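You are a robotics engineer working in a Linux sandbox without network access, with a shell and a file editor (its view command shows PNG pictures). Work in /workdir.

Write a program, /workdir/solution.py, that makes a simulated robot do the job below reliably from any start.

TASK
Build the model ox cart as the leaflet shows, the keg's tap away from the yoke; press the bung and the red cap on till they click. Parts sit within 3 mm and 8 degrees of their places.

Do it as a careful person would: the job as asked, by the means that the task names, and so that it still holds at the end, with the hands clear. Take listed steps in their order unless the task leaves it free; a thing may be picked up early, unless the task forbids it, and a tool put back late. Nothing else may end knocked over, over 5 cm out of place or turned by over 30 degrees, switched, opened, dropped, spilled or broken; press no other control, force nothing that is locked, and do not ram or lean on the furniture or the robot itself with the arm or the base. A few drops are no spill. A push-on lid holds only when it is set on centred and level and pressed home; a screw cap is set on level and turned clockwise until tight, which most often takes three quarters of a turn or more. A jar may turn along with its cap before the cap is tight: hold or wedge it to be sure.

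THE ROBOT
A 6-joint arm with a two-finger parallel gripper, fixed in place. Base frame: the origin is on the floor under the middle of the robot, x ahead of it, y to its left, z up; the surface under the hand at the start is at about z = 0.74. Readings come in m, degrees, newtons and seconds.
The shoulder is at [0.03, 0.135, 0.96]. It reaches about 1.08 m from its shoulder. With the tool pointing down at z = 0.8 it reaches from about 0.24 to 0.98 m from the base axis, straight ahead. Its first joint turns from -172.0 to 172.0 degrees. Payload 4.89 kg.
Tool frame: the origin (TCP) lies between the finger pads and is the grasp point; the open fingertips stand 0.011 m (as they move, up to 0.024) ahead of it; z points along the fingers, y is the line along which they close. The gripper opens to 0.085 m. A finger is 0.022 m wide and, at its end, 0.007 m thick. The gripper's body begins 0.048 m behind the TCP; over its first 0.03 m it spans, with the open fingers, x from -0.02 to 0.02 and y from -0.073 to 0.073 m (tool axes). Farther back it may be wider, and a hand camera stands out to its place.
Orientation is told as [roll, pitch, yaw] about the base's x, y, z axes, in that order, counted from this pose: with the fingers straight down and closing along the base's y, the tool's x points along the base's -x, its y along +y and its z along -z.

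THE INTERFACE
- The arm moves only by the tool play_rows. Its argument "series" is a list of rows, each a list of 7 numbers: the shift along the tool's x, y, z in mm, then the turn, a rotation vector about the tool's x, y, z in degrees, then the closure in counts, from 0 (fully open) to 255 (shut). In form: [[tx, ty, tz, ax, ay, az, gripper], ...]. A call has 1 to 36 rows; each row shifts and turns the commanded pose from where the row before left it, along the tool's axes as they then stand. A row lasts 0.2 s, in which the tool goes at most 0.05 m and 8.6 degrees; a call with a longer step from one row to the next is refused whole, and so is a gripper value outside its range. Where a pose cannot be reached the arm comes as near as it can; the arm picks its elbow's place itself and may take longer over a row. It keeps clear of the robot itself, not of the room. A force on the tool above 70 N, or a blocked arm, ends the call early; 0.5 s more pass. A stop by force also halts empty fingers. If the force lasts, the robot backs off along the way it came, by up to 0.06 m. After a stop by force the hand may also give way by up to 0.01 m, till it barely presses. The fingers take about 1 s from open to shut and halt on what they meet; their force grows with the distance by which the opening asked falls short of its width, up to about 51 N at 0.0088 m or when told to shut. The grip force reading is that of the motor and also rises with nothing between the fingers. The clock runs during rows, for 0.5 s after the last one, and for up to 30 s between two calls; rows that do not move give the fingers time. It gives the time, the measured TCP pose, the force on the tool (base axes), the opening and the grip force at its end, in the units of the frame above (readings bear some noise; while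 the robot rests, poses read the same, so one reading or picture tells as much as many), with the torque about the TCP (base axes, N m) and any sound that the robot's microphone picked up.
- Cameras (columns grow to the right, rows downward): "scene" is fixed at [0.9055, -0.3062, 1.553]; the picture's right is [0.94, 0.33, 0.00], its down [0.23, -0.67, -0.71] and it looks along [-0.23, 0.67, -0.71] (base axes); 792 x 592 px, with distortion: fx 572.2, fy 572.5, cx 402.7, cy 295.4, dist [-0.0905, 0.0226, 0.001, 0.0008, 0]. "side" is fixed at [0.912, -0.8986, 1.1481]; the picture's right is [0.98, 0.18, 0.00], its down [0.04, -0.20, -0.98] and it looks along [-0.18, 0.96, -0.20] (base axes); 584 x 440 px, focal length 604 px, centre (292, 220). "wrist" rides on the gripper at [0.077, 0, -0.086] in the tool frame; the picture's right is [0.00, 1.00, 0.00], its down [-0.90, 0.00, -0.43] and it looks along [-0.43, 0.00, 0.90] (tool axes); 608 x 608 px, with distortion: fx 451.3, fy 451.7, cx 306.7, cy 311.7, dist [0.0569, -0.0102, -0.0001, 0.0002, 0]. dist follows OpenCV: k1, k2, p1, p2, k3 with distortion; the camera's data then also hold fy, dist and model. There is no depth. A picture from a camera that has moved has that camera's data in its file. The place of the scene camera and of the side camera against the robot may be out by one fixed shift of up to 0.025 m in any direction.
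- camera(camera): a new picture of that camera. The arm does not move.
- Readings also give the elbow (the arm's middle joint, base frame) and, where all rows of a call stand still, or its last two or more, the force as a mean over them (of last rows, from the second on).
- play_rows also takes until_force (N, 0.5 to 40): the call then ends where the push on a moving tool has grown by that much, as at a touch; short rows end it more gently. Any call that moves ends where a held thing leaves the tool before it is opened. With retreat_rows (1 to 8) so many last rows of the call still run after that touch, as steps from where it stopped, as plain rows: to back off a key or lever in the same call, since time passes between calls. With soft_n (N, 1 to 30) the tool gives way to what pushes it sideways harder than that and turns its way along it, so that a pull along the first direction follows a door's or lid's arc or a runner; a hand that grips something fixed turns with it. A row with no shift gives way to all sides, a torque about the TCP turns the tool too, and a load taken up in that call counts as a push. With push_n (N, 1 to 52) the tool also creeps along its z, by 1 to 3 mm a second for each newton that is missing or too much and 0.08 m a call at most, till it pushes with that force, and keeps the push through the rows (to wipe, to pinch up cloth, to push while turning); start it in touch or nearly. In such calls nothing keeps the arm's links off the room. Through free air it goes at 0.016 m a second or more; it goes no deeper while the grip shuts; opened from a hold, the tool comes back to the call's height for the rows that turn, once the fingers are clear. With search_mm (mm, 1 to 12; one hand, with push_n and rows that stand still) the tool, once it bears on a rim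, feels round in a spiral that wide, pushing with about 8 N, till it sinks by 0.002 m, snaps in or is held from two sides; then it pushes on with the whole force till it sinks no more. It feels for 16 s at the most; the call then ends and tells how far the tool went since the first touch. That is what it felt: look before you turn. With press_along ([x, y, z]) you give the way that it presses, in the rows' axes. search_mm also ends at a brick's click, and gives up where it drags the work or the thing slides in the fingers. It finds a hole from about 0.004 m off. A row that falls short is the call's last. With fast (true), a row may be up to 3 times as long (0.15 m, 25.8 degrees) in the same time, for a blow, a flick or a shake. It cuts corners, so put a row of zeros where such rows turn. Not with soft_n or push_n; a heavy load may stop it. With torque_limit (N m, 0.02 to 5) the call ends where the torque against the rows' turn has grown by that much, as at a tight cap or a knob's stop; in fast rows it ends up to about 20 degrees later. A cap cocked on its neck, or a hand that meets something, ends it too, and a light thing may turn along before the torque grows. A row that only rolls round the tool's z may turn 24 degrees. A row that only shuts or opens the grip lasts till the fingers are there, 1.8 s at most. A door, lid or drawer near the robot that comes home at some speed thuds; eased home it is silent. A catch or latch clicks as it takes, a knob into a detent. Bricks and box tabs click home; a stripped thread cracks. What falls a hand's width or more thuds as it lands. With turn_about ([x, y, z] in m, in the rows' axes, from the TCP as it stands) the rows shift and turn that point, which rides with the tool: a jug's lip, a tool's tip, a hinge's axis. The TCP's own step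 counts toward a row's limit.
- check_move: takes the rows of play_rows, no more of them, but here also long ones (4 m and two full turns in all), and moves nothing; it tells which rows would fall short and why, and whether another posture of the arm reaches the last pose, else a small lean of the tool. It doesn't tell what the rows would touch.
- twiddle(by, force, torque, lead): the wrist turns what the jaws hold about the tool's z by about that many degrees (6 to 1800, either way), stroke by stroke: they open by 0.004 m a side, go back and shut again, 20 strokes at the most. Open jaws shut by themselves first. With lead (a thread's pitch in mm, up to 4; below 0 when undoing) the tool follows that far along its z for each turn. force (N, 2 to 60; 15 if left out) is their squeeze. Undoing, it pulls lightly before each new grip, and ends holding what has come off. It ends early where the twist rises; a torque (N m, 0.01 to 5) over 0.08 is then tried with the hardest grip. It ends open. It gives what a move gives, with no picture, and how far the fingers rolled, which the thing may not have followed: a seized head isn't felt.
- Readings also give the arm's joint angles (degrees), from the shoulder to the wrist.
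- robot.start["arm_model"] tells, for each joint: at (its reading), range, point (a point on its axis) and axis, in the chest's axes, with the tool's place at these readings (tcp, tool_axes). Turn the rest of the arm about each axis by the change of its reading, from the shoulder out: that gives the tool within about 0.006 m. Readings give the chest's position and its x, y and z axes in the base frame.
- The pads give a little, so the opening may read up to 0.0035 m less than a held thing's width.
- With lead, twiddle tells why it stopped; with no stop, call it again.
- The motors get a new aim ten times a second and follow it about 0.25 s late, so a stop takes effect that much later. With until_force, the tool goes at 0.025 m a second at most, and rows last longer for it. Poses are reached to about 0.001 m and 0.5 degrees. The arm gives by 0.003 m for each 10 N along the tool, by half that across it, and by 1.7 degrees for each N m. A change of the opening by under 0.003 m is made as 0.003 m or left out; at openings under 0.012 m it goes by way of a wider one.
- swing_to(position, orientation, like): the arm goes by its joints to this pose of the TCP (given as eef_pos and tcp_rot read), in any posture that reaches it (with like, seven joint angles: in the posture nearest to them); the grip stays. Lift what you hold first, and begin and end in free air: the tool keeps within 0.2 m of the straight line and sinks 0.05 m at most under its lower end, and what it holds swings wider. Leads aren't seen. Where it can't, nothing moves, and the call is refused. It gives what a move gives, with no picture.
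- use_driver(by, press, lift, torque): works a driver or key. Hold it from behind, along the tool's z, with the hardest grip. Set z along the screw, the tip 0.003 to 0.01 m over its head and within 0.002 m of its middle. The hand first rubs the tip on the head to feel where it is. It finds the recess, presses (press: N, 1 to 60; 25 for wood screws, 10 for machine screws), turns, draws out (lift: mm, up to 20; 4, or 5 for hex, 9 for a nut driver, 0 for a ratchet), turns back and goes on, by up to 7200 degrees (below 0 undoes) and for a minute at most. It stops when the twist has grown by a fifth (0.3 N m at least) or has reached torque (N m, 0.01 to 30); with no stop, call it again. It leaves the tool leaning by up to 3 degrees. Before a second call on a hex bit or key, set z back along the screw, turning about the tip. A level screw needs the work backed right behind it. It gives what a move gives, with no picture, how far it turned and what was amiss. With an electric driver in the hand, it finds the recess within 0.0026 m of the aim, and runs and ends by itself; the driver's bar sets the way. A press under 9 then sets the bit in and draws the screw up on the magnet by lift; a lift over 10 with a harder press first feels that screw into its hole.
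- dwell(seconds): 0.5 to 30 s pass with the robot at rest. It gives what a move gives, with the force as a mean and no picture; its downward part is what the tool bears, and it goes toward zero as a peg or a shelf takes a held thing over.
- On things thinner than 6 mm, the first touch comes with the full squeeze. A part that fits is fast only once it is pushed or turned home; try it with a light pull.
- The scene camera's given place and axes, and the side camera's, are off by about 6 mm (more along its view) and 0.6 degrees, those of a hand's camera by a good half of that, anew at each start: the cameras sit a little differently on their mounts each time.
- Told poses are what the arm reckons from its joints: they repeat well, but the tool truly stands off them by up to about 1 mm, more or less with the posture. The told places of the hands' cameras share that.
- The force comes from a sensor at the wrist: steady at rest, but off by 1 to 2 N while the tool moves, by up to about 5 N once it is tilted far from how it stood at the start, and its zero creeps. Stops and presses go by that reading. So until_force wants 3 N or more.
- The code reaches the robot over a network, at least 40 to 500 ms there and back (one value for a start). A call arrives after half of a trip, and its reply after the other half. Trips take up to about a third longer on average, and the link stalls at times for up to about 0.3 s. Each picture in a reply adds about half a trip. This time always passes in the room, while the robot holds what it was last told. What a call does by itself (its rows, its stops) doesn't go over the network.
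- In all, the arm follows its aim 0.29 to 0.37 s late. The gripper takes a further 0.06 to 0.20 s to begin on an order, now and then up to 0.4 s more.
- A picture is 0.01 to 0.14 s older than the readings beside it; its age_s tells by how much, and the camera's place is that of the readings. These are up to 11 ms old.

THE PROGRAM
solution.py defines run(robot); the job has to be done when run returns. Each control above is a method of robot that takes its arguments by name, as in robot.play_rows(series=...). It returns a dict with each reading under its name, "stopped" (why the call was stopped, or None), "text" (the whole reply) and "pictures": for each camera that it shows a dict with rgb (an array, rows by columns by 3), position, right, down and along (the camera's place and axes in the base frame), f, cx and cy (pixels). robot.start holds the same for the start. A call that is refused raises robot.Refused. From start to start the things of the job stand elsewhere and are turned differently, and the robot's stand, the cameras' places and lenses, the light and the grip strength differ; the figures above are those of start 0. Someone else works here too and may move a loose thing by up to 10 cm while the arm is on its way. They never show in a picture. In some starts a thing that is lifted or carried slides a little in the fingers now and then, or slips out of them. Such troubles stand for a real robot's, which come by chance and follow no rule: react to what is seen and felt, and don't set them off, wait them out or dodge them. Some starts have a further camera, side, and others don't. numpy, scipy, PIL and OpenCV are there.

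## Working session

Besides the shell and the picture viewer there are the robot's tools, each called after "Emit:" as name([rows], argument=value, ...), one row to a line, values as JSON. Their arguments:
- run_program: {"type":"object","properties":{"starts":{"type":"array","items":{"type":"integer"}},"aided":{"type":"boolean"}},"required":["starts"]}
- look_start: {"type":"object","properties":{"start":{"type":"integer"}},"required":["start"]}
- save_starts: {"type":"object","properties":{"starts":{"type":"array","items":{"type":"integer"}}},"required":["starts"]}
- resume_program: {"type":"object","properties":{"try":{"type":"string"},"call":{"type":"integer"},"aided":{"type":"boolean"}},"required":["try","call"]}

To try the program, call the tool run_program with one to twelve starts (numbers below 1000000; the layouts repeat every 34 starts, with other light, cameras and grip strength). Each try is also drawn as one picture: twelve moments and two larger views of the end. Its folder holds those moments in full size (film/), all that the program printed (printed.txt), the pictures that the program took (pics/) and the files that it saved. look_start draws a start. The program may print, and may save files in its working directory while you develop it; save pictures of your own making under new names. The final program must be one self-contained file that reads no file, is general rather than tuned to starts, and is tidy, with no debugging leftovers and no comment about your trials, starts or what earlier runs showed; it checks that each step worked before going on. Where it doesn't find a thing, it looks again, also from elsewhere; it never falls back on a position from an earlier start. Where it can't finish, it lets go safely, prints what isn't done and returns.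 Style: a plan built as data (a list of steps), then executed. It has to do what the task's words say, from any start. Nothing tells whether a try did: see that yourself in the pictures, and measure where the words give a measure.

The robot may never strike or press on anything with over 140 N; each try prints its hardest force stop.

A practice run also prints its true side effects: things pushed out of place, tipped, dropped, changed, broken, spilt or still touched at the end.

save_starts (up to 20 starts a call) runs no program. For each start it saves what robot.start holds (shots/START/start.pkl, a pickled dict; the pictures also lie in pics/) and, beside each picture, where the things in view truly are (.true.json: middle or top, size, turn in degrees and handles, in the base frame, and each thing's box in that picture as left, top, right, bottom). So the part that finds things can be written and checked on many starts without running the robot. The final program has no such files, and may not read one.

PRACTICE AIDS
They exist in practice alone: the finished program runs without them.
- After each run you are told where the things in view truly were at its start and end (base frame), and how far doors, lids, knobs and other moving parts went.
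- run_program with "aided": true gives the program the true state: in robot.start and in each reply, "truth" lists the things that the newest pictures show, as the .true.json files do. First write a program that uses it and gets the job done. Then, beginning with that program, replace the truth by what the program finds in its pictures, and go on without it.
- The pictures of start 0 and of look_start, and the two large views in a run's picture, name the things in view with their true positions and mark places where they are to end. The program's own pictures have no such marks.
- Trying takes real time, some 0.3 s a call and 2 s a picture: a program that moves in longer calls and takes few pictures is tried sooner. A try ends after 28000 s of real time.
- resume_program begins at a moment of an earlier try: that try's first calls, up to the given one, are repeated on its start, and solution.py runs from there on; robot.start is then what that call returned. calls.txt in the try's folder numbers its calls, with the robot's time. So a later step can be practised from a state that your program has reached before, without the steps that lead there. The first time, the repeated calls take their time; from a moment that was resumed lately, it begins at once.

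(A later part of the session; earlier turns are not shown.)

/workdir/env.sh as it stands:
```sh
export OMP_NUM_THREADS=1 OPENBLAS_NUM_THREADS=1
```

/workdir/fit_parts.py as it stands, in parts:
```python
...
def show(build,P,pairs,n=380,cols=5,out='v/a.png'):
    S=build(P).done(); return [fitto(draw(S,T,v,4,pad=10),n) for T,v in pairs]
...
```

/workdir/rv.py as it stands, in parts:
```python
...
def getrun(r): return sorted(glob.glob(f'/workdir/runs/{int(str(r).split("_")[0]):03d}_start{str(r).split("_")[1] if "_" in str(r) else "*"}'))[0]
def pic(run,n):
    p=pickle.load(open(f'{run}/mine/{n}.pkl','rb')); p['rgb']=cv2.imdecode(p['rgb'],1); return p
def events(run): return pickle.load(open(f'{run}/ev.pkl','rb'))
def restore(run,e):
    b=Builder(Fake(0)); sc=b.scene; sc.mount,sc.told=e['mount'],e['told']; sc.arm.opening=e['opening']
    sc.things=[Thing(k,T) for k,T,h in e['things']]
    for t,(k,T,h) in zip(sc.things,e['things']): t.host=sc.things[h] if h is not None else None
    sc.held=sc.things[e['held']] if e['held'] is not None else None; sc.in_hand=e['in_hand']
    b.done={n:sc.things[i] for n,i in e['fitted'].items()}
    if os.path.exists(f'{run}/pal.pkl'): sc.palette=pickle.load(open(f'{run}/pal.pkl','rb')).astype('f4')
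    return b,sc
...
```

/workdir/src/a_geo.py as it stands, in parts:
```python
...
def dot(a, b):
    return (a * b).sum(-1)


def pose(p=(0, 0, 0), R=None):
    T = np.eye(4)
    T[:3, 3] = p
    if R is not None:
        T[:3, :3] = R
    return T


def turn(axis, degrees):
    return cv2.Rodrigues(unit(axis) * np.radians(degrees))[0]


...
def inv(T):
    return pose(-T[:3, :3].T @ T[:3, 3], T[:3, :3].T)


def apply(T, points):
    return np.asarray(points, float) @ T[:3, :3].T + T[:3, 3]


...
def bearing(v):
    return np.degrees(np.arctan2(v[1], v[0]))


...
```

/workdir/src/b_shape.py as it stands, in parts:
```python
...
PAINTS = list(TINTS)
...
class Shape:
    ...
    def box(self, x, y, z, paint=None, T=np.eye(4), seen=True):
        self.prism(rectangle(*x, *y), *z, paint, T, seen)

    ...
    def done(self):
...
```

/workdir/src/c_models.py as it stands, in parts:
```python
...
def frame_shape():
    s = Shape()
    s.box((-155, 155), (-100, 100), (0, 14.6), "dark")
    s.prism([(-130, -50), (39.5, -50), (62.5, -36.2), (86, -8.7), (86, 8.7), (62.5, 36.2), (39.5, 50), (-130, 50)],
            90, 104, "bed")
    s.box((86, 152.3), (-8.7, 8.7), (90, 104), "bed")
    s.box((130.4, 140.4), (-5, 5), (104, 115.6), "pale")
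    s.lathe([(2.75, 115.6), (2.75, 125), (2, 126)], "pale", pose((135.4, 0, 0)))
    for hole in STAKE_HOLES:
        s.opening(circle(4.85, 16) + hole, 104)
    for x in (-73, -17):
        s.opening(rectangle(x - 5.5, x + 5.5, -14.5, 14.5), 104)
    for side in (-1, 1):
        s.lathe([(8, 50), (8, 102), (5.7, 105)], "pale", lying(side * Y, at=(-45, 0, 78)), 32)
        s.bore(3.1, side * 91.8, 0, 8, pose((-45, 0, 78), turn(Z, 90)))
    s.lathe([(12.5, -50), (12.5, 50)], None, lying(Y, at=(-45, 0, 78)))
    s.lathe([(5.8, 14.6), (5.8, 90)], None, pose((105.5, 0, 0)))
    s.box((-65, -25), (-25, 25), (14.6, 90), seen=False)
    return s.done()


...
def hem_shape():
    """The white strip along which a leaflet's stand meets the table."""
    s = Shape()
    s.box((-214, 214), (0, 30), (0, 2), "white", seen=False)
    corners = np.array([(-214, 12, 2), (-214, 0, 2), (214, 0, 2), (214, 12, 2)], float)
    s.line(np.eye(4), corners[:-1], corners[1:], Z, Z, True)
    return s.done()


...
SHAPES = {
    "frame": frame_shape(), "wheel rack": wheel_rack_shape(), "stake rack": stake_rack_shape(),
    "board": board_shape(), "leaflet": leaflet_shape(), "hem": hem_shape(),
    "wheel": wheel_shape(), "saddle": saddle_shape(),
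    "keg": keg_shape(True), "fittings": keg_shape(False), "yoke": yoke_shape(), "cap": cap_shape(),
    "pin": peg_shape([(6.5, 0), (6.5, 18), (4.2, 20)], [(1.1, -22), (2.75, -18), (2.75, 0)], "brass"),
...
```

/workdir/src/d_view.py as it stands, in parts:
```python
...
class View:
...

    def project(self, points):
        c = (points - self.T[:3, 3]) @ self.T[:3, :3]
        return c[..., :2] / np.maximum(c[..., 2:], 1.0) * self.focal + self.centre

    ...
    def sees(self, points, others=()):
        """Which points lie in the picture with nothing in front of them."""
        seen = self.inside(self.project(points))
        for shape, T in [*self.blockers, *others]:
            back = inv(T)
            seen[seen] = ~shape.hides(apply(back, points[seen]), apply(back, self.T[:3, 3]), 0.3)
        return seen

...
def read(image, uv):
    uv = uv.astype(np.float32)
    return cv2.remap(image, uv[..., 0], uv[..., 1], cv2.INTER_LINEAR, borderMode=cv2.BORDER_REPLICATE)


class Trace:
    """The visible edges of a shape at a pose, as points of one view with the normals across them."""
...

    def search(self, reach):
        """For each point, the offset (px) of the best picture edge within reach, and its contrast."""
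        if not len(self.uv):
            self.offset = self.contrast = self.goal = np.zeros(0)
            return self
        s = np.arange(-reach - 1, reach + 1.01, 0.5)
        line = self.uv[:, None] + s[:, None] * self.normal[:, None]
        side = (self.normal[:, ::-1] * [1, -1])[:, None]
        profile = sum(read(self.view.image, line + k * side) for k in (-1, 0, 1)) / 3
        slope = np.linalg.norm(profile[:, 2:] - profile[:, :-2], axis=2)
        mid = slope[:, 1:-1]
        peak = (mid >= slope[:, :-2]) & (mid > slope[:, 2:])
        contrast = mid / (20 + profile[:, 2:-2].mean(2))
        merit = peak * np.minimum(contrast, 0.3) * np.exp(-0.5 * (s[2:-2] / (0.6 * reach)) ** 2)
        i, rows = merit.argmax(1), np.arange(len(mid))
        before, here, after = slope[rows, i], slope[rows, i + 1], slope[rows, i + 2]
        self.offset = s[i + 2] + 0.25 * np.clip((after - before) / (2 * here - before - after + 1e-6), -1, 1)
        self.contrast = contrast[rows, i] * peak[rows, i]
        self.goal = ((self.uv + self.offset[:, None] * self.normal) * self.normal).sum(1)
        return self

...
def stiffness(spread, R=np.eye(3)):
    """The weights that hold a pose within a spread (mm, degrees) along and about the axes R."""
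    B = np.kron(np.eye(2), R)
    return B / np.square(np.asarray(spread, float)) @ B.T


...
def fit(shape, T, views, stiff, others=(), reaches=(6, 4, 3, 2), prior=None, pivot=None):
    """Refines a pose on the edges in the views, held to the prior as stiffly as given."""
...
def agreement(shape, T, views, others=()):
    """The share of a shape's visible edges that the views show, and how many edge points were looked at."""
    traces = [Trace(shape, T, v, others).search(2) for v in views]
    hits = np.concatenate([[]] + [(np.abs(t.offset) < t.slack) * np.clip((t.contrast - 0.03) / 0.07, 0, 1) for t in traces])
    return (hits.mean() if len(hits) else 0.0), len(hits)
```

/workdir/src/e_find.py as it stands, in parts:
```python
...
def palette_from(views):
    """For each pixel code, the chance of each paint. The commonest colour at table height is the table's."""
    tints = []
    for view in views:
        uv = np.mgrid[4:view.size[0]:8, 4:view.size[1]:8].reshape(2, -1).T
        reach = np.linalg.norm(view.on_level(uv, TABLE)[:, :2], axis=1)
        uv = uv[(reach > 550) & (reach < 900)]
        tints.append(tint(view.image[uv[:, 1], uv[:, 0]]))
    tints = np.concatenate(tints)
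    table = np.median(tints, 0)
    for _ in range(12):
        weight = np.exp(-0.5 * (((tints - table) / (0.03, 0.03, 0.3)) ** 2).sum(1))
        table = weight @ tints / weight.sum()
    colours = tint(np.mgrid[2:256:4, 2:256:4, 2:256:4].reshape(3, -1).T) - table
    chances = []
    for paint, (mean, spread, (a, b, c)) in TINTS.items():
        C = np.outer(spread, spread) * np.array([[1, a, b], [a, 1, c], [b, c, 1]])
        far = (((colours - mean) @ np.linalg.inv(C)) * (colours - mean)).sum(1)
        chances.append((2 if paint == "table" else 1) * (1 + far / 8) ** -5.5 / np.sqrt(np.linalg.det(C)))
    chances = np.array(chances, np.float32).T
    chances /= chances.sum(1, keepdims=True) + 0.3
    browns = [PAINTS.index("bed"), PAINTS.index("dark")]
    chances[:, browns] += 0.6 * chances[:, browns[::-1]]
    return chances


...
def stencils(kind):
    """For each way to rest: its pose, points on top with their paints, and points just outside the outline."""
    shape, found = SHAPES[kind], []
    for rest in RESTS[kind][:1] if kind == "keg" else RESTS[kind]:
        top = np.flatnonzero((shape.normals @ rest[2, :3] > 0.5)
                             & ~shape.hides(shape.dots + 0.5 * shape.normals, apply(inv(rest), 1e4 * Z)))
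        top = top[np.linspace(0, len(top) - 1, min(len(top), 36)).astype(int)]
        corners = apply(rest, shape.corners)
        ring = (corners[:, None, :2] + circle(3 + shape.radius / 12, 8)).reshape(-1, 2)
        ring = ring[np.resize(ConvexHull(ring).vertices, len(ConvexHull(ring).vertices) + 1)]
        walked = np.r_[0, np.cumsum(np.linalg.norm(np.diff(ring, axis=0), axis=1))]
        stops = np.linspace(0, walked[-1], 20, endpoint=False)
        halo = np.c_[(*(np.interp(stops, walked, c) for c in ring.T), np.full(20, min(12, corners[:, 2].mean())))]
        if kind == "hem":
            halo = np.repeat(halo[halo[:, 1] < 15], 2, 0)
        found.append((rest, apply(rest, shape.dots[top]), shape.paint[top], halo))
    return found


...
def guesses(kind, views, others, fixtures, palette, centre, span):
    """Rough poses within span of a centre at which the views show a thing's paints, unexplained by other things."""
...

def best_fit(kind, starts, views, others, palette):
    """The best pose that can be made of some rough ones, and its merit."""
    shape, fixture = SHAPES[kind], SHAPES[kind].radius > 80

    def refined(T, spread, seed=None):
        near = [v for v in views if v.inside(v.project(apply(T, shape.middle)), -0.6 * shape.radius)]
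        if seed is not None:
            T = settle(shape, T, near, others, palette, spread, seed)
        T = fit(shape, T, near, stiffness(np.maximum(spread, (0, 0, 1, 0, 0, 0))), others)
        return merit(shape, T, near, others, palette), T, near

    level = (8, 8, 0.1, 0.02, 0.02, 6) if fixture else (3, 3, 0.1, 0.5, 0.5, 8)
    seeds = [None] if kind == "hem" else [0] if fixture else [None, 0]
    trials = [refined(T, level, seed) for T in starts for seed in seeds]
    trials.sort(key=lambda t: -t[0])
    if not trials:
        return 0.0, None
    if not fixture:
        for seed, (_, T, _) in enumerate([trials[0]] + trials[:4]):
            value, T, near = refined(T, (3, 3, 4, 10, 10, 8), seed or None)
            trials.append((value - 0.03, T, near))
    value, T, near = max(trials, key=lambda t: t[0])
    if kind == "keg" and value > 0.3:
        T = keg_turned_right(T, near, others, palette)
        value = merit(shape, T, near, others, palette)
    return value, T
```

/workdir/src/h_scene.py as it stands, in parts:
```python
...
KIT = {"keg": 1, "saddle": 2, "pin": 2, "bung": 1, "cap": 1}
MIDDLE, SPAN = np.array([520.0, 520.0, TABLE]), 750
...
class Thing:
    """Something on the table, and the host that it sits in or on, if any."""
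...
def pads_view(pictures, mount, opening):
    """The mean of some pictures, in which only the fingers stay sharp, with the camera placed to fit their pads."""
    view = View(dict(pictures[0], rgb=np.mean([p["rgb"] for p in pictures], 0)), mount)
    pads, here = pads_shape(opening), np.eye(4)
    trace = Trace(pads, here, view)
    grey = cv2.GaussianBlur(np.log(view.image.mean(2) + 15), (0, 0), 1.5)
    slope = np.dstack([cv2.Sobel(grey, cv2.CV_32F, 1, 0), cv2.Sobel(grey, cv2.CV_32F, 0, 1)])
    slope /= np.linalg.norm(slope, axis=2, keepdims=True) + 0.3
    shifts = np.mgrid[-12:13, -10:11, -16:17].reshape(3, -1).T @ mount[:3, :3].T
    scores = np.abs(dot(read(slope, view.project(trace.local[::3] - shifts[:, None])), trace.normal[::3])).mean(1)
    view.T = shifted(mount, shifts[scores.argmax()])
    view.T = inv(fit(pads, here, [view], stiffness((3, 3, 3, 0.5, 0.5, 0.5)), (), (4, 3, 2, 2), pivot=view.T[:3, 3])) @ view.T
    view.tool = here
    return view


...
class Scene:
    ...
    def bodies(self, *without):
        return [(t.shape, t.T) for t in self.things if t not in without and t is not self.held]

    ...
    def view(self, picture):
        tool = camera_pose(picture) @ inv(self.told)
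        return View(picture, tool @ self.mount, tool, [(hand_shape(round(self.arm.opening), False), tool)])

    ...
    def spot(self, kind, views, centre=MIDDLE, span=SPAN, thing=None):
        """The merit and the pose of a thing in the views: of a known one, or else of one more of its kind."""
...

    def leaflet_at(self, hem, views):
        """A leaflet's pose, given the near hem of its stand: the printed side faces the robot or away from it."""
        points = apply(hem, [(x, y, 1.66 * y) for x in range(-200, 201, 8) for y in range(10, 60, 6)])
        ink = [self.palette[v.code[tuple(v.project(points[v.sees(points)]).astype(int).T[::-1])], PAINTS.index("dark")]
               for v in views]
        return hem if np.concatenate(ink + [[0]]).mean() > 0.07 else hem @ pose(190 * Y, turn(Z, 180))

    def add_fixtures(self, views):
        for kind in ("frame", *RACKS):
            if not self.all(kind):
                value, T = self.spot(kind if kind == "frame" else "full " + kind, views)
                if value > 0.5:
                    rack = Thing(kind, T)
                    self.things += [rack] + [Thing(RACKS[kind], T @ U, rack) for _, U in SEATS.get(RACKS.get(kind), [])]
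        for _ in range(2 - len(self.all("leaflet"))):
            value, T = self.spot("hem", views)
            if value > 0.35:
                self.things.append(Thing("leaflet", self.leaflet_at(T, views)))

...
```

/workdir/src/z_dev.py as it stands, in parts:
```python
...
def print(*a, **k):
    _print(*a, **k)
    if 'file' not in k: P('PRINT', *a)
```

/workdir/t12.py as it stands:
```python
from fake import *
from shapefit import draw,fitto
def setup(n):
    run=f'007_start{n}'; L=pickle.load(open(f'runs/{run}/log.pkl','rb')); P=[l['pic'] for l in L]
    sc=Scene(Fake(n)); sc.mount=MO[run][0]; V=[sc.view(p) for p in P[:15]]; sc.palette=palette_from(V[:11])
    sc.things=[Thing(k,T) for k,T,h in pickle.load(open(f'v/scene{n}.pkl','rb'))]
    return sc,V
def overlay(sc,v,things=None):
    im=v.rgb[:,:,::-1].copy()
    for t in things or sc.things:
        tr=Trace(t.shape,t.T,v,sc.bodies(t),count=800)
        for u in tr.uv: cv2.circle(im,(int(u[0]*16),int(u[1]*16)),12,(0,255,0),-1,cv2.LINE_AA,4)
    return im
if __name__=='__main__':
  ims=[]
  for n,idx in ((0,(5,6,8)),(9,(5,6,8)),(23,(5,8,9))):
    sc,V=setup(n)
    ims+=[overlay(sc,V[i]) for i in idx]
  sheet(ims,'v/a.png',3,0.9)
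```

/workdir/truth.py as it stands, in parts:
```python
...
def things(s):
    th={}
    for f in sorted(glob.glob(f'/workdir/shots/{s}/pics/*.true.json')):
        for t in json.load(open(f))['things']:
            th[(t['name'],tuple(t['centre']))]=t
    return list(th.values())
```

View /workdir/v/a.png

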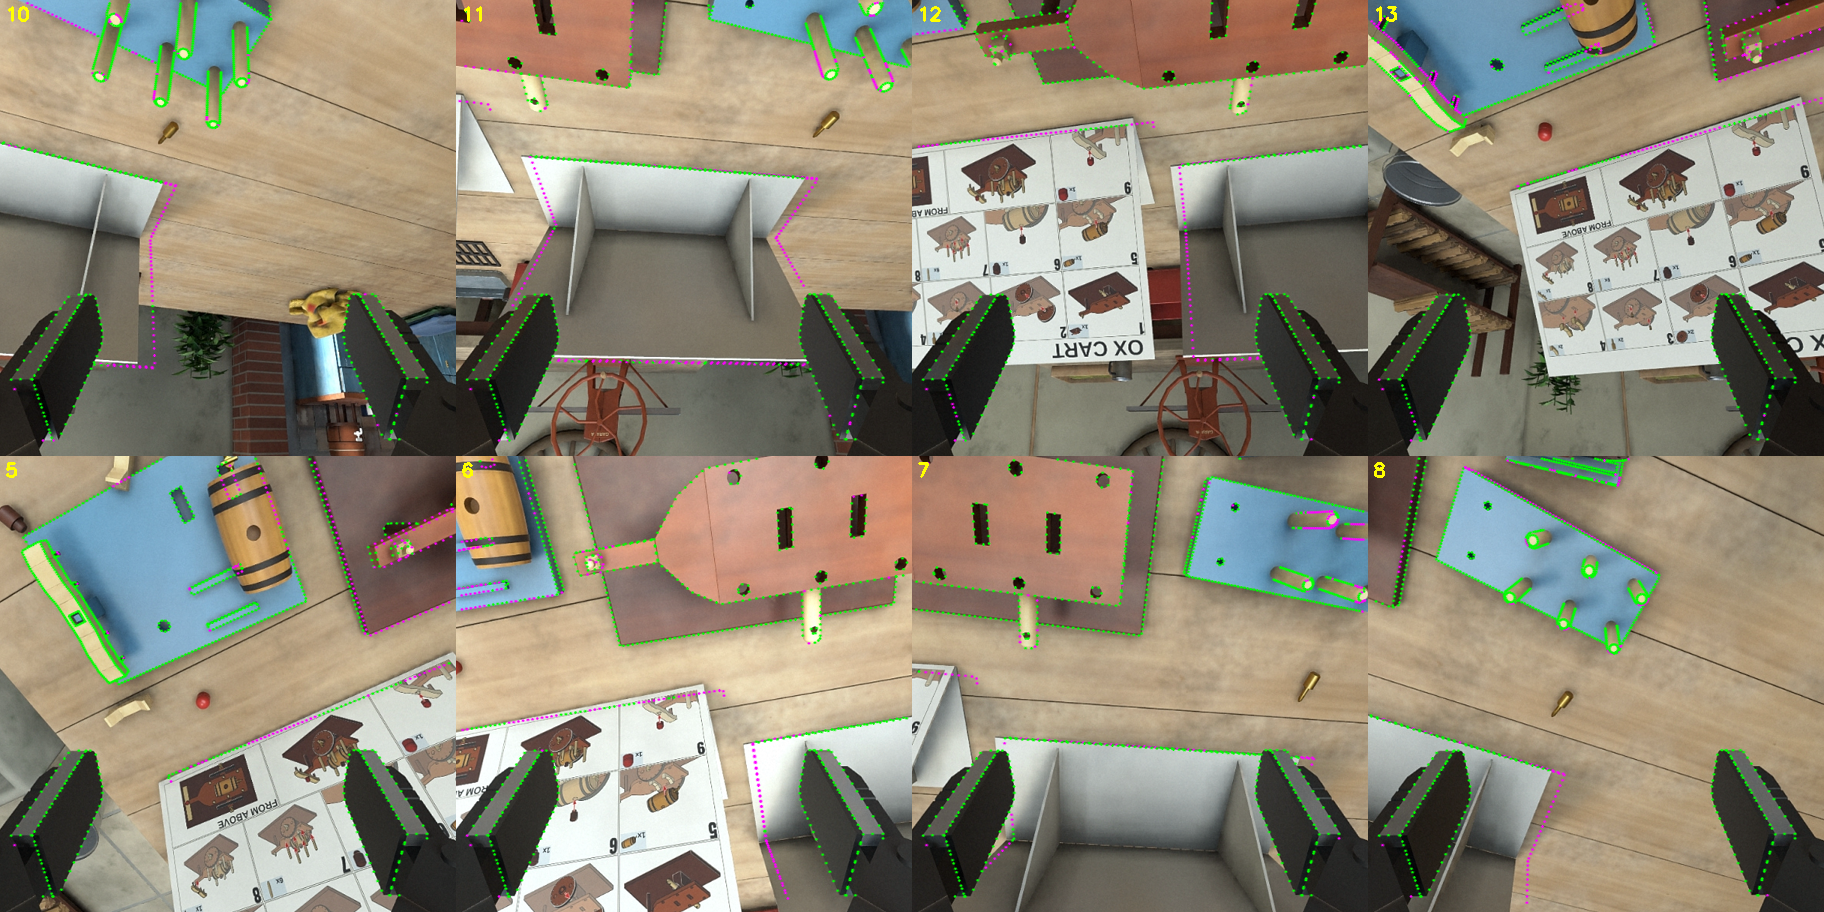

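```bash
cd /workdir && python - <<'E'
s=open('/workdir/src/d_view.py').read()
s=s.replace('''    def project(self, points):''','''    @functools.cached_property
    def slope(self):
        """The direction in which the brightness changes, shortened where it barely does."""
        grey = cv2.GaussianBlur(np.log(self.image.mean(2) + 15), (0, 0), 1.5)
        slope = np.dstack([cv2.Sobel(grey, cv2.CV_32F, 1, 0), cv2.Sobel(grey, cv2.CV_32F, 0, 1)])
        return slope / (np.linalg.norm(slope, axis=2, keepdims=True) + 0.3)

    def project(self, points):''')
s=s.replace('''    def search(self, reach):''','''    def support(self, poses):
        """For each of many nearby poses, how much of these edges the picture would show."""
        points = self.local[::3] @ poses[:, :3, :3].transpose(0, 2, 1) + poses[:, None, :3, 3]
        return (dot(read(self.view.slope, self.view.project(points)), self.normal[::3]) ** 2).sum(1)

    def search(self, reach):''')
open('/workdir/src/d_view.py','w').write(s)

s=open('/workdir/src/h_scene.py').read()
a=s.index('    trace = Trace(pads, here, view)'); b=s.index('    view.T = inv(fit(pads')
s=s[:a]+'''    shifts = np.array([pose(mount[:3, :3] @ v) for v in np.mgrid[-12:13, -10:11, -16:17].reshape(3, -1).T])
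    view.T = inv(shifts[Trace(pads, here, view).support(shifts).argmax()]) @ mount
'''+s[b:]
a=s.index('    def leaflet_at('); b=s.index('    def add_fixtures')
s=s[:a]+s[b:]
s=s.replace('''            value, T = self.spot("hem", views)
            if value > 0.35:
                self.things.append(Thing("leaflet", self.leaflet_at(T, views)))''','''            others = self.bodies()
            hems = guesses("hem", views, others, [], self.palette, MIDDLE, SPAN)
            value, T = max((leaflet_at(hem, views, others) for hem in hems), key=lambda f: f[0], default=(0, None))
            if value > 0.35:
                self.things.append(Thing("leaflet", T))''')
open('/workdir/src/h_scene.py','w').write(s)

s=open('/workdir/src/e_find.py').read()
s=s.replace('''    seeds = [None] if kind == "hem" else [0] if fixture else [None, 0]''','''    seeds = [0] if fixture else [None, 0]''')
s=s.replace('''    return chances
''','''    chances[:, PAINTS.index("white")] = np.interp(colours[:, 1], (-0.4, -0.28, -0.16, -0.02), (0, 1, 1, 0))
    return chances
''')
s=s.replace('''def best_fit(''','''def leaflet_at(hem, views, others):
    """The leaflet that stands at a hem with its front or its back to the robot, and how well its edges show."""
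    shape, found = SHAPES["leaflet"], []
    steps = np.array([pose((x, y, 0), turn(Z, a)) for x in range(-90, 91, 5) for y in range(-18, 19, 4) for a in range(-3, 4)])
    for side in (np.eye(4), pose(190 * Y, turn(Z, 180))):
        traces = [t for t in (Trace(shape, hem @ side, v, others) for v in views) if len(t.uv)]
        if traces:
            support = sum(t.support(hem @ steps @ side) for t in traces) / (sum(len(t.uv) for t in traces) + 100)
            found.append((support.max(), hem @ steps[support.argmax()] @ side))
    if not found:
        return 0.0, None
    T = fit(shape, max(found, key=lambda f: f[0])[1], views, stiffness((8, 8, 0.1, 0.02, 0.02, 3)), others)
    share, count = agreement(shape, T, views, others)
    return share * count / (count + 60), T


def best_fit(''')
open('/workdir/src/e_find.py','w').write(s)
s=open('/workdir/src/c_models.py').read()
a=s.index('    corners = np.array([(-214, 12, 2)'); b=s.index('    return s.done()',a)
s=s[:a]+s[b:]
s=s.replace('s.box((-214, 214), (0, 30), (0, 2), "white", seen=False)','s.box((-214, 214), (0, 16), (0, 2), "white", seen=False)')
open('/workdir/src/c_models.py','w').write(s)
s=open('/workdir/src/e_find.py').read()
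s=s.replace("halo[halo[:, 1] < 15]","halo[halo[:, 1] < 8]")
open('/workdir/src/e_find.py','w').write(s)
E
cat > t15.py <<'E'
from rv import *
import t12
def case(n):
    if n<100:
        sc,V=t12.setup(n); V=V[:11]
    else:
        run=getrun(n-100); e=[e for e in events(run) if e['tag']=='survey'][0]; b,sc=restore(run,e); V=[sc.view(pic(run,i)) for i in range(1,14)]; sc.palette=palette_from(V)
    return sc,V
for n in map(int,sys.argv[1:]):
    sc,V=case(n); sc.things=[t for t in sc.things if t.kind not in KIT and t.kind!='leaflet']; msg=f'{n}: '; t0=time.time()
    for _ in range(2):
        others=sc.bodies(); hems=guesses('hem',V,others,[],sc.palette,MIDDLE,SPAN); R=[leaflet_at(h,V,others) for h in hems]
        i=int(np.argmax([r[0] for r in R])); v,T=R[i]; sc.things.append(Thing('leaflet',T))
        msg+=f'#{i} {v:.2f} {T[:2,3].round()} {bearing(T[:3,1]):.0f} all {np.round([r[0] for r in R],2)}; '
    print(msg,round(time.time()-t0),flush=True)
E
. ./env.sh; (python t15.py 110 0 2 3 5 7 9 > v/o1.txt 2>&1 &  python t15.py 12 13 16 21 23 29 > v/o2.txt 2>&1; wait); cat v/o1.txt v/o2.txt
```

```text
110: #0 0.63 [759. 907.] -135 all [0.63 0.62 0.43 0.22 0.43 0.28]; #0 0.62 [886. 374.] 46 all [0.62 0.14 0.22 0.37 0.27 0.18];  4
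0: #1 0.66 [1028.  389.] 32 all [0.63 0.66 0.3  0.21 0.3  0.46]; #3 0.65 [833. 705.] 45 all [0.63 0.3  0.3  0.65 0.4  0.19];  3
2: #0 0.69 [763. 969.] -135 all [0.69 0.61 0.17 0.5  0.17 0.42]; #0 0.61 [1029.  538.] -135 all [0.61 0.17 0.5  0.34 0.17 0.25];  3
3: #0 0.66 [ 760. 1048.] -135 all [0.66 0.63 0.18 0.46 0.63 0.23]; #0 0.63 [1003.  630.] -138 all [0.63 0.18 0.46 0.63 0.15 0.09];  3
5: #1 0.66 [766. 897.] -135 all [0.51 0.66 0.53 0.44 0.17 0.42]; #0 0.53 [900. 364.] 54 all [0.53 0.45 0.17 0.17 0.19 0.18];  3
7: #0 0.72 [795. 871.] -135 all [0.72 0.56 0.08 0.52 0.33 0.52]; #0 0.56 [915. 312.] 47 all [0.56 0.08 0.33 0.3  0.16 0.09];  3
9: #4 0.62 [665. 999.] -135 all [0.6  0.51 0.2  0.5  0.62 0.21]; #1 0.50 [988. 554.] -135 all [0.2  0.5  0.15 0.21 0.21 0.27];  3
12: #0 0.75 [765. 903.] -135 all [0.75 0.67 0.46 0.55 0.48 0.2 ]; #0 0.67 [1018.  510.] -134 all [0.67 0.49 0.2  0.38 0.15 0.05];  3
13: #1 0.61 [692. 901.] -135 all [0.56 0.61 0.11 0.19 0.17 0.39]; #0 0.56 [814. 363.] 46 all [0.56 0.11 0.19 0.17 0.39 0.35];  3
16: #0 0.72 [794. 869.] -135 all [0.72 0.57 0.14 0.29 0.34 0.39]; #0 0.57 [945. 289.] 49 all [0.57 0.14 0.29 0.34 0.48 0.21];  3
21: #0 0.64 [1011.  419.] 53 all [0.64 0.62 0.12 0.31 0.4  0.12]; #0 0.62 [862. 942.] -135 all [0.62 0.62 0.59 0.12 0.1  0.03];  2
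23: #0 0.68 [862. 940.] -135 all [0.68 0.3  0.43 0.19 0.43 0.51]; #1 0.43 [1182.  415.] -136 all [0.3  0.43 0.19 0.43 0.1  0.22];  3
29: #1 0.64 [1063.  422.] -136 all [0.62 0.64 0.31 0.55 0.54 0.49]; #0 0.62 [660. 738.] 45 all [0.62 0.54 0.56 0.03 0.35 0.36];  3
```

```bash
cd /workdir && python - <<'E'
s=open('/workdir/src/e_find.py').read()
a=s.index('def leaflet_at('); b=s.index('def best_fit(')
s=s[:a]+'''def leaflet_at(hem, views, others, palette):
    """How well the views show a leaflet that stands at a hem, with its print or its back to the robot, and its pose."""
    shape, found = SHAPES["leaflet"], [(0.0, None)]
    steps = np.array([pose((x, y, 0), turn(Z, a)) for x in range(-90, 91, 5) for y in range(-18, 19, 4) for a in range(-3, 4)])
    strip = np.array([(x, y, 1.66 * y) for x in range(-200, 201, 8) for y in range(10, 60, 6)])
    for printed, side in ((True, np.eye(4)), (False, pose(190 * Y, turn(Z, 180)))):
        traces = [t for t in (Trace(shape, hem @ side, v, others) for v in views) if len(t.uv)]
        if traces:
            poses = hem @ steps @ side
            T = poses[sum(t.support(poses) for t in traces).argmax()]
            T = fit(shape, T, views, stiffness((8, 8, 0.1, 0.02, 0.02, 3)), others)
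            points = apply(T @ inv(side), strip)
            codes = np.concatenate([v.code[tuple(v.project(points[v.sees(points, others)]).astype(int).T[::-1])] for v in views])
            inked = palette[codes, PAINTS.index("dark")].sum() > 0.07 * len(codes)
            share, count = agreement(shape, T, views, others)
            found.append((share * count / (count + 60) - 0.2 * (inked != printed), T))
    return max(found, key=lambda f: f[0])


'''+s[b:]
open('/workdir/src/e_find.py','w').write(s)
s=open('/workdir/src/h_scene.py').read()
s=s.replace("leaflet_at(hem, views, others) for","leaflet_at(hem, views, others, self.palette) for")
open('/workdir/src/h_scene.py','w').write(s)
E
sed -i 's/leaflet_at(h,V,others)/leaflet_at(h,V,others,sc.palette)/' t15.py
. ./env.sh; (python t15.py 110 0 2 3 5 7 9 > v/o1.txt 2>&1 &  python t15.py 12 13 16 21 23 29 > v/o2.txt 2>&1; wait); cat v/o1.txt v/o2.txt
```

```text
110: #0 0.63 [759. 907.] -135 all [0.63 0.62 0.37 0.22 0.43 0.28]; #0 0.62 [886. 374.] 46 all [0.62 0.14 0.22 0.32 0.43 0.14];  6
0: #0 0.67 [900. 905.] -135 all [0.67 0.66 0.3  0.13 0.22 0.46]; #0 0.66 [1028.  389.] 32 all [0.66 0.3  0.13 0.22 0.1  0.12];  4
2: #0 0.69 [763. 969.] -135 all [0.69 0.64 0.17 0.46 0.17 0.39]; #0 0.64 [896. 404.] 45 all [0.64 0.17 0.46 0.34 0.17 0.26];  4
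3: #0 0.66 [ 760. 1048.] -135 all [0.66 0.66 0.18 0.42 0.66 0.23]; #0 0.66 [863. 503.] 42 all [0.66 0.18 0.42 0.66 0.15 0.09];  4
5: #1 0.66 [766. 897.] -135 all [0.51 0.66 0.53 0.44 0.03 0.39]; #0 0.53 [900. 364.] 54 all [0.53 0.45 0.17 0.03 0.19 0.18];  4
7: #0 0.72 [795. 871.] -135 all [0.72 0.56 0.11 0.51 0.33 0.52]; #0 0.56 [915. 312.] 47 all [0.56 0.11 0.33 0.3  0.16 0.09];  4
9: #0 0.72 [729. 935.] -135 all [0.72 0.56 0.2  0.55 0.62 0.24]; #1 0.55 [854. 419.] 45 all [0.19 0.55 0.15 0.24 0.16 0.1 ];  4
12: #0 0.75 [765. 903.] -135 all [0.75 0.74 0.53 0.61 0.44 0.08]; #0 0.74 [887. 374.] 46 all [0.74 0.44 0.08 0.38 0.09 0.05];  4
13: #1 0.61 [692. 901.] -135 all [0.56 0.61 0.11 0.19 0.18 0.35]; #0 0.56 [814. 363.] 46 all [0.56 0.11 0.19 0.18 0.35 0.35];  4
16: #0 0.72 [794. 869.] -135 all [0.72 0.57 0.13 0.21 0.34 0.39]; #0 0.57 [945. 289.] 49 all [0.57 0.13 0.21 0.34 0.48 0.24];  4
21: #0 0.64 [1011.  419.] 53 all [0.64 0.62 0.12 0.29 0.32 0.12]; #0 0.62 [862. 942.] -135 all [0.62 0.55 0.51 0.12 0.08 0.03];  4
23: #0 0.68 [862. 940.] -135 all [0.68 0.33 0.4  0.19 0.43 0.49]; #3 0.43 [967. 365.] 44 all [0.33 0.4  0.19 0.43 0.1  0.23];  4
29: #0 0.67 [794. 872.] -135 all [0.67 0.59 0.31 0.55 0.51 0.3 ]; #0 0.59 [927. 289.] 45 all [0.59 0.31 0.32 0.31 0.11 0.06];  4
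```

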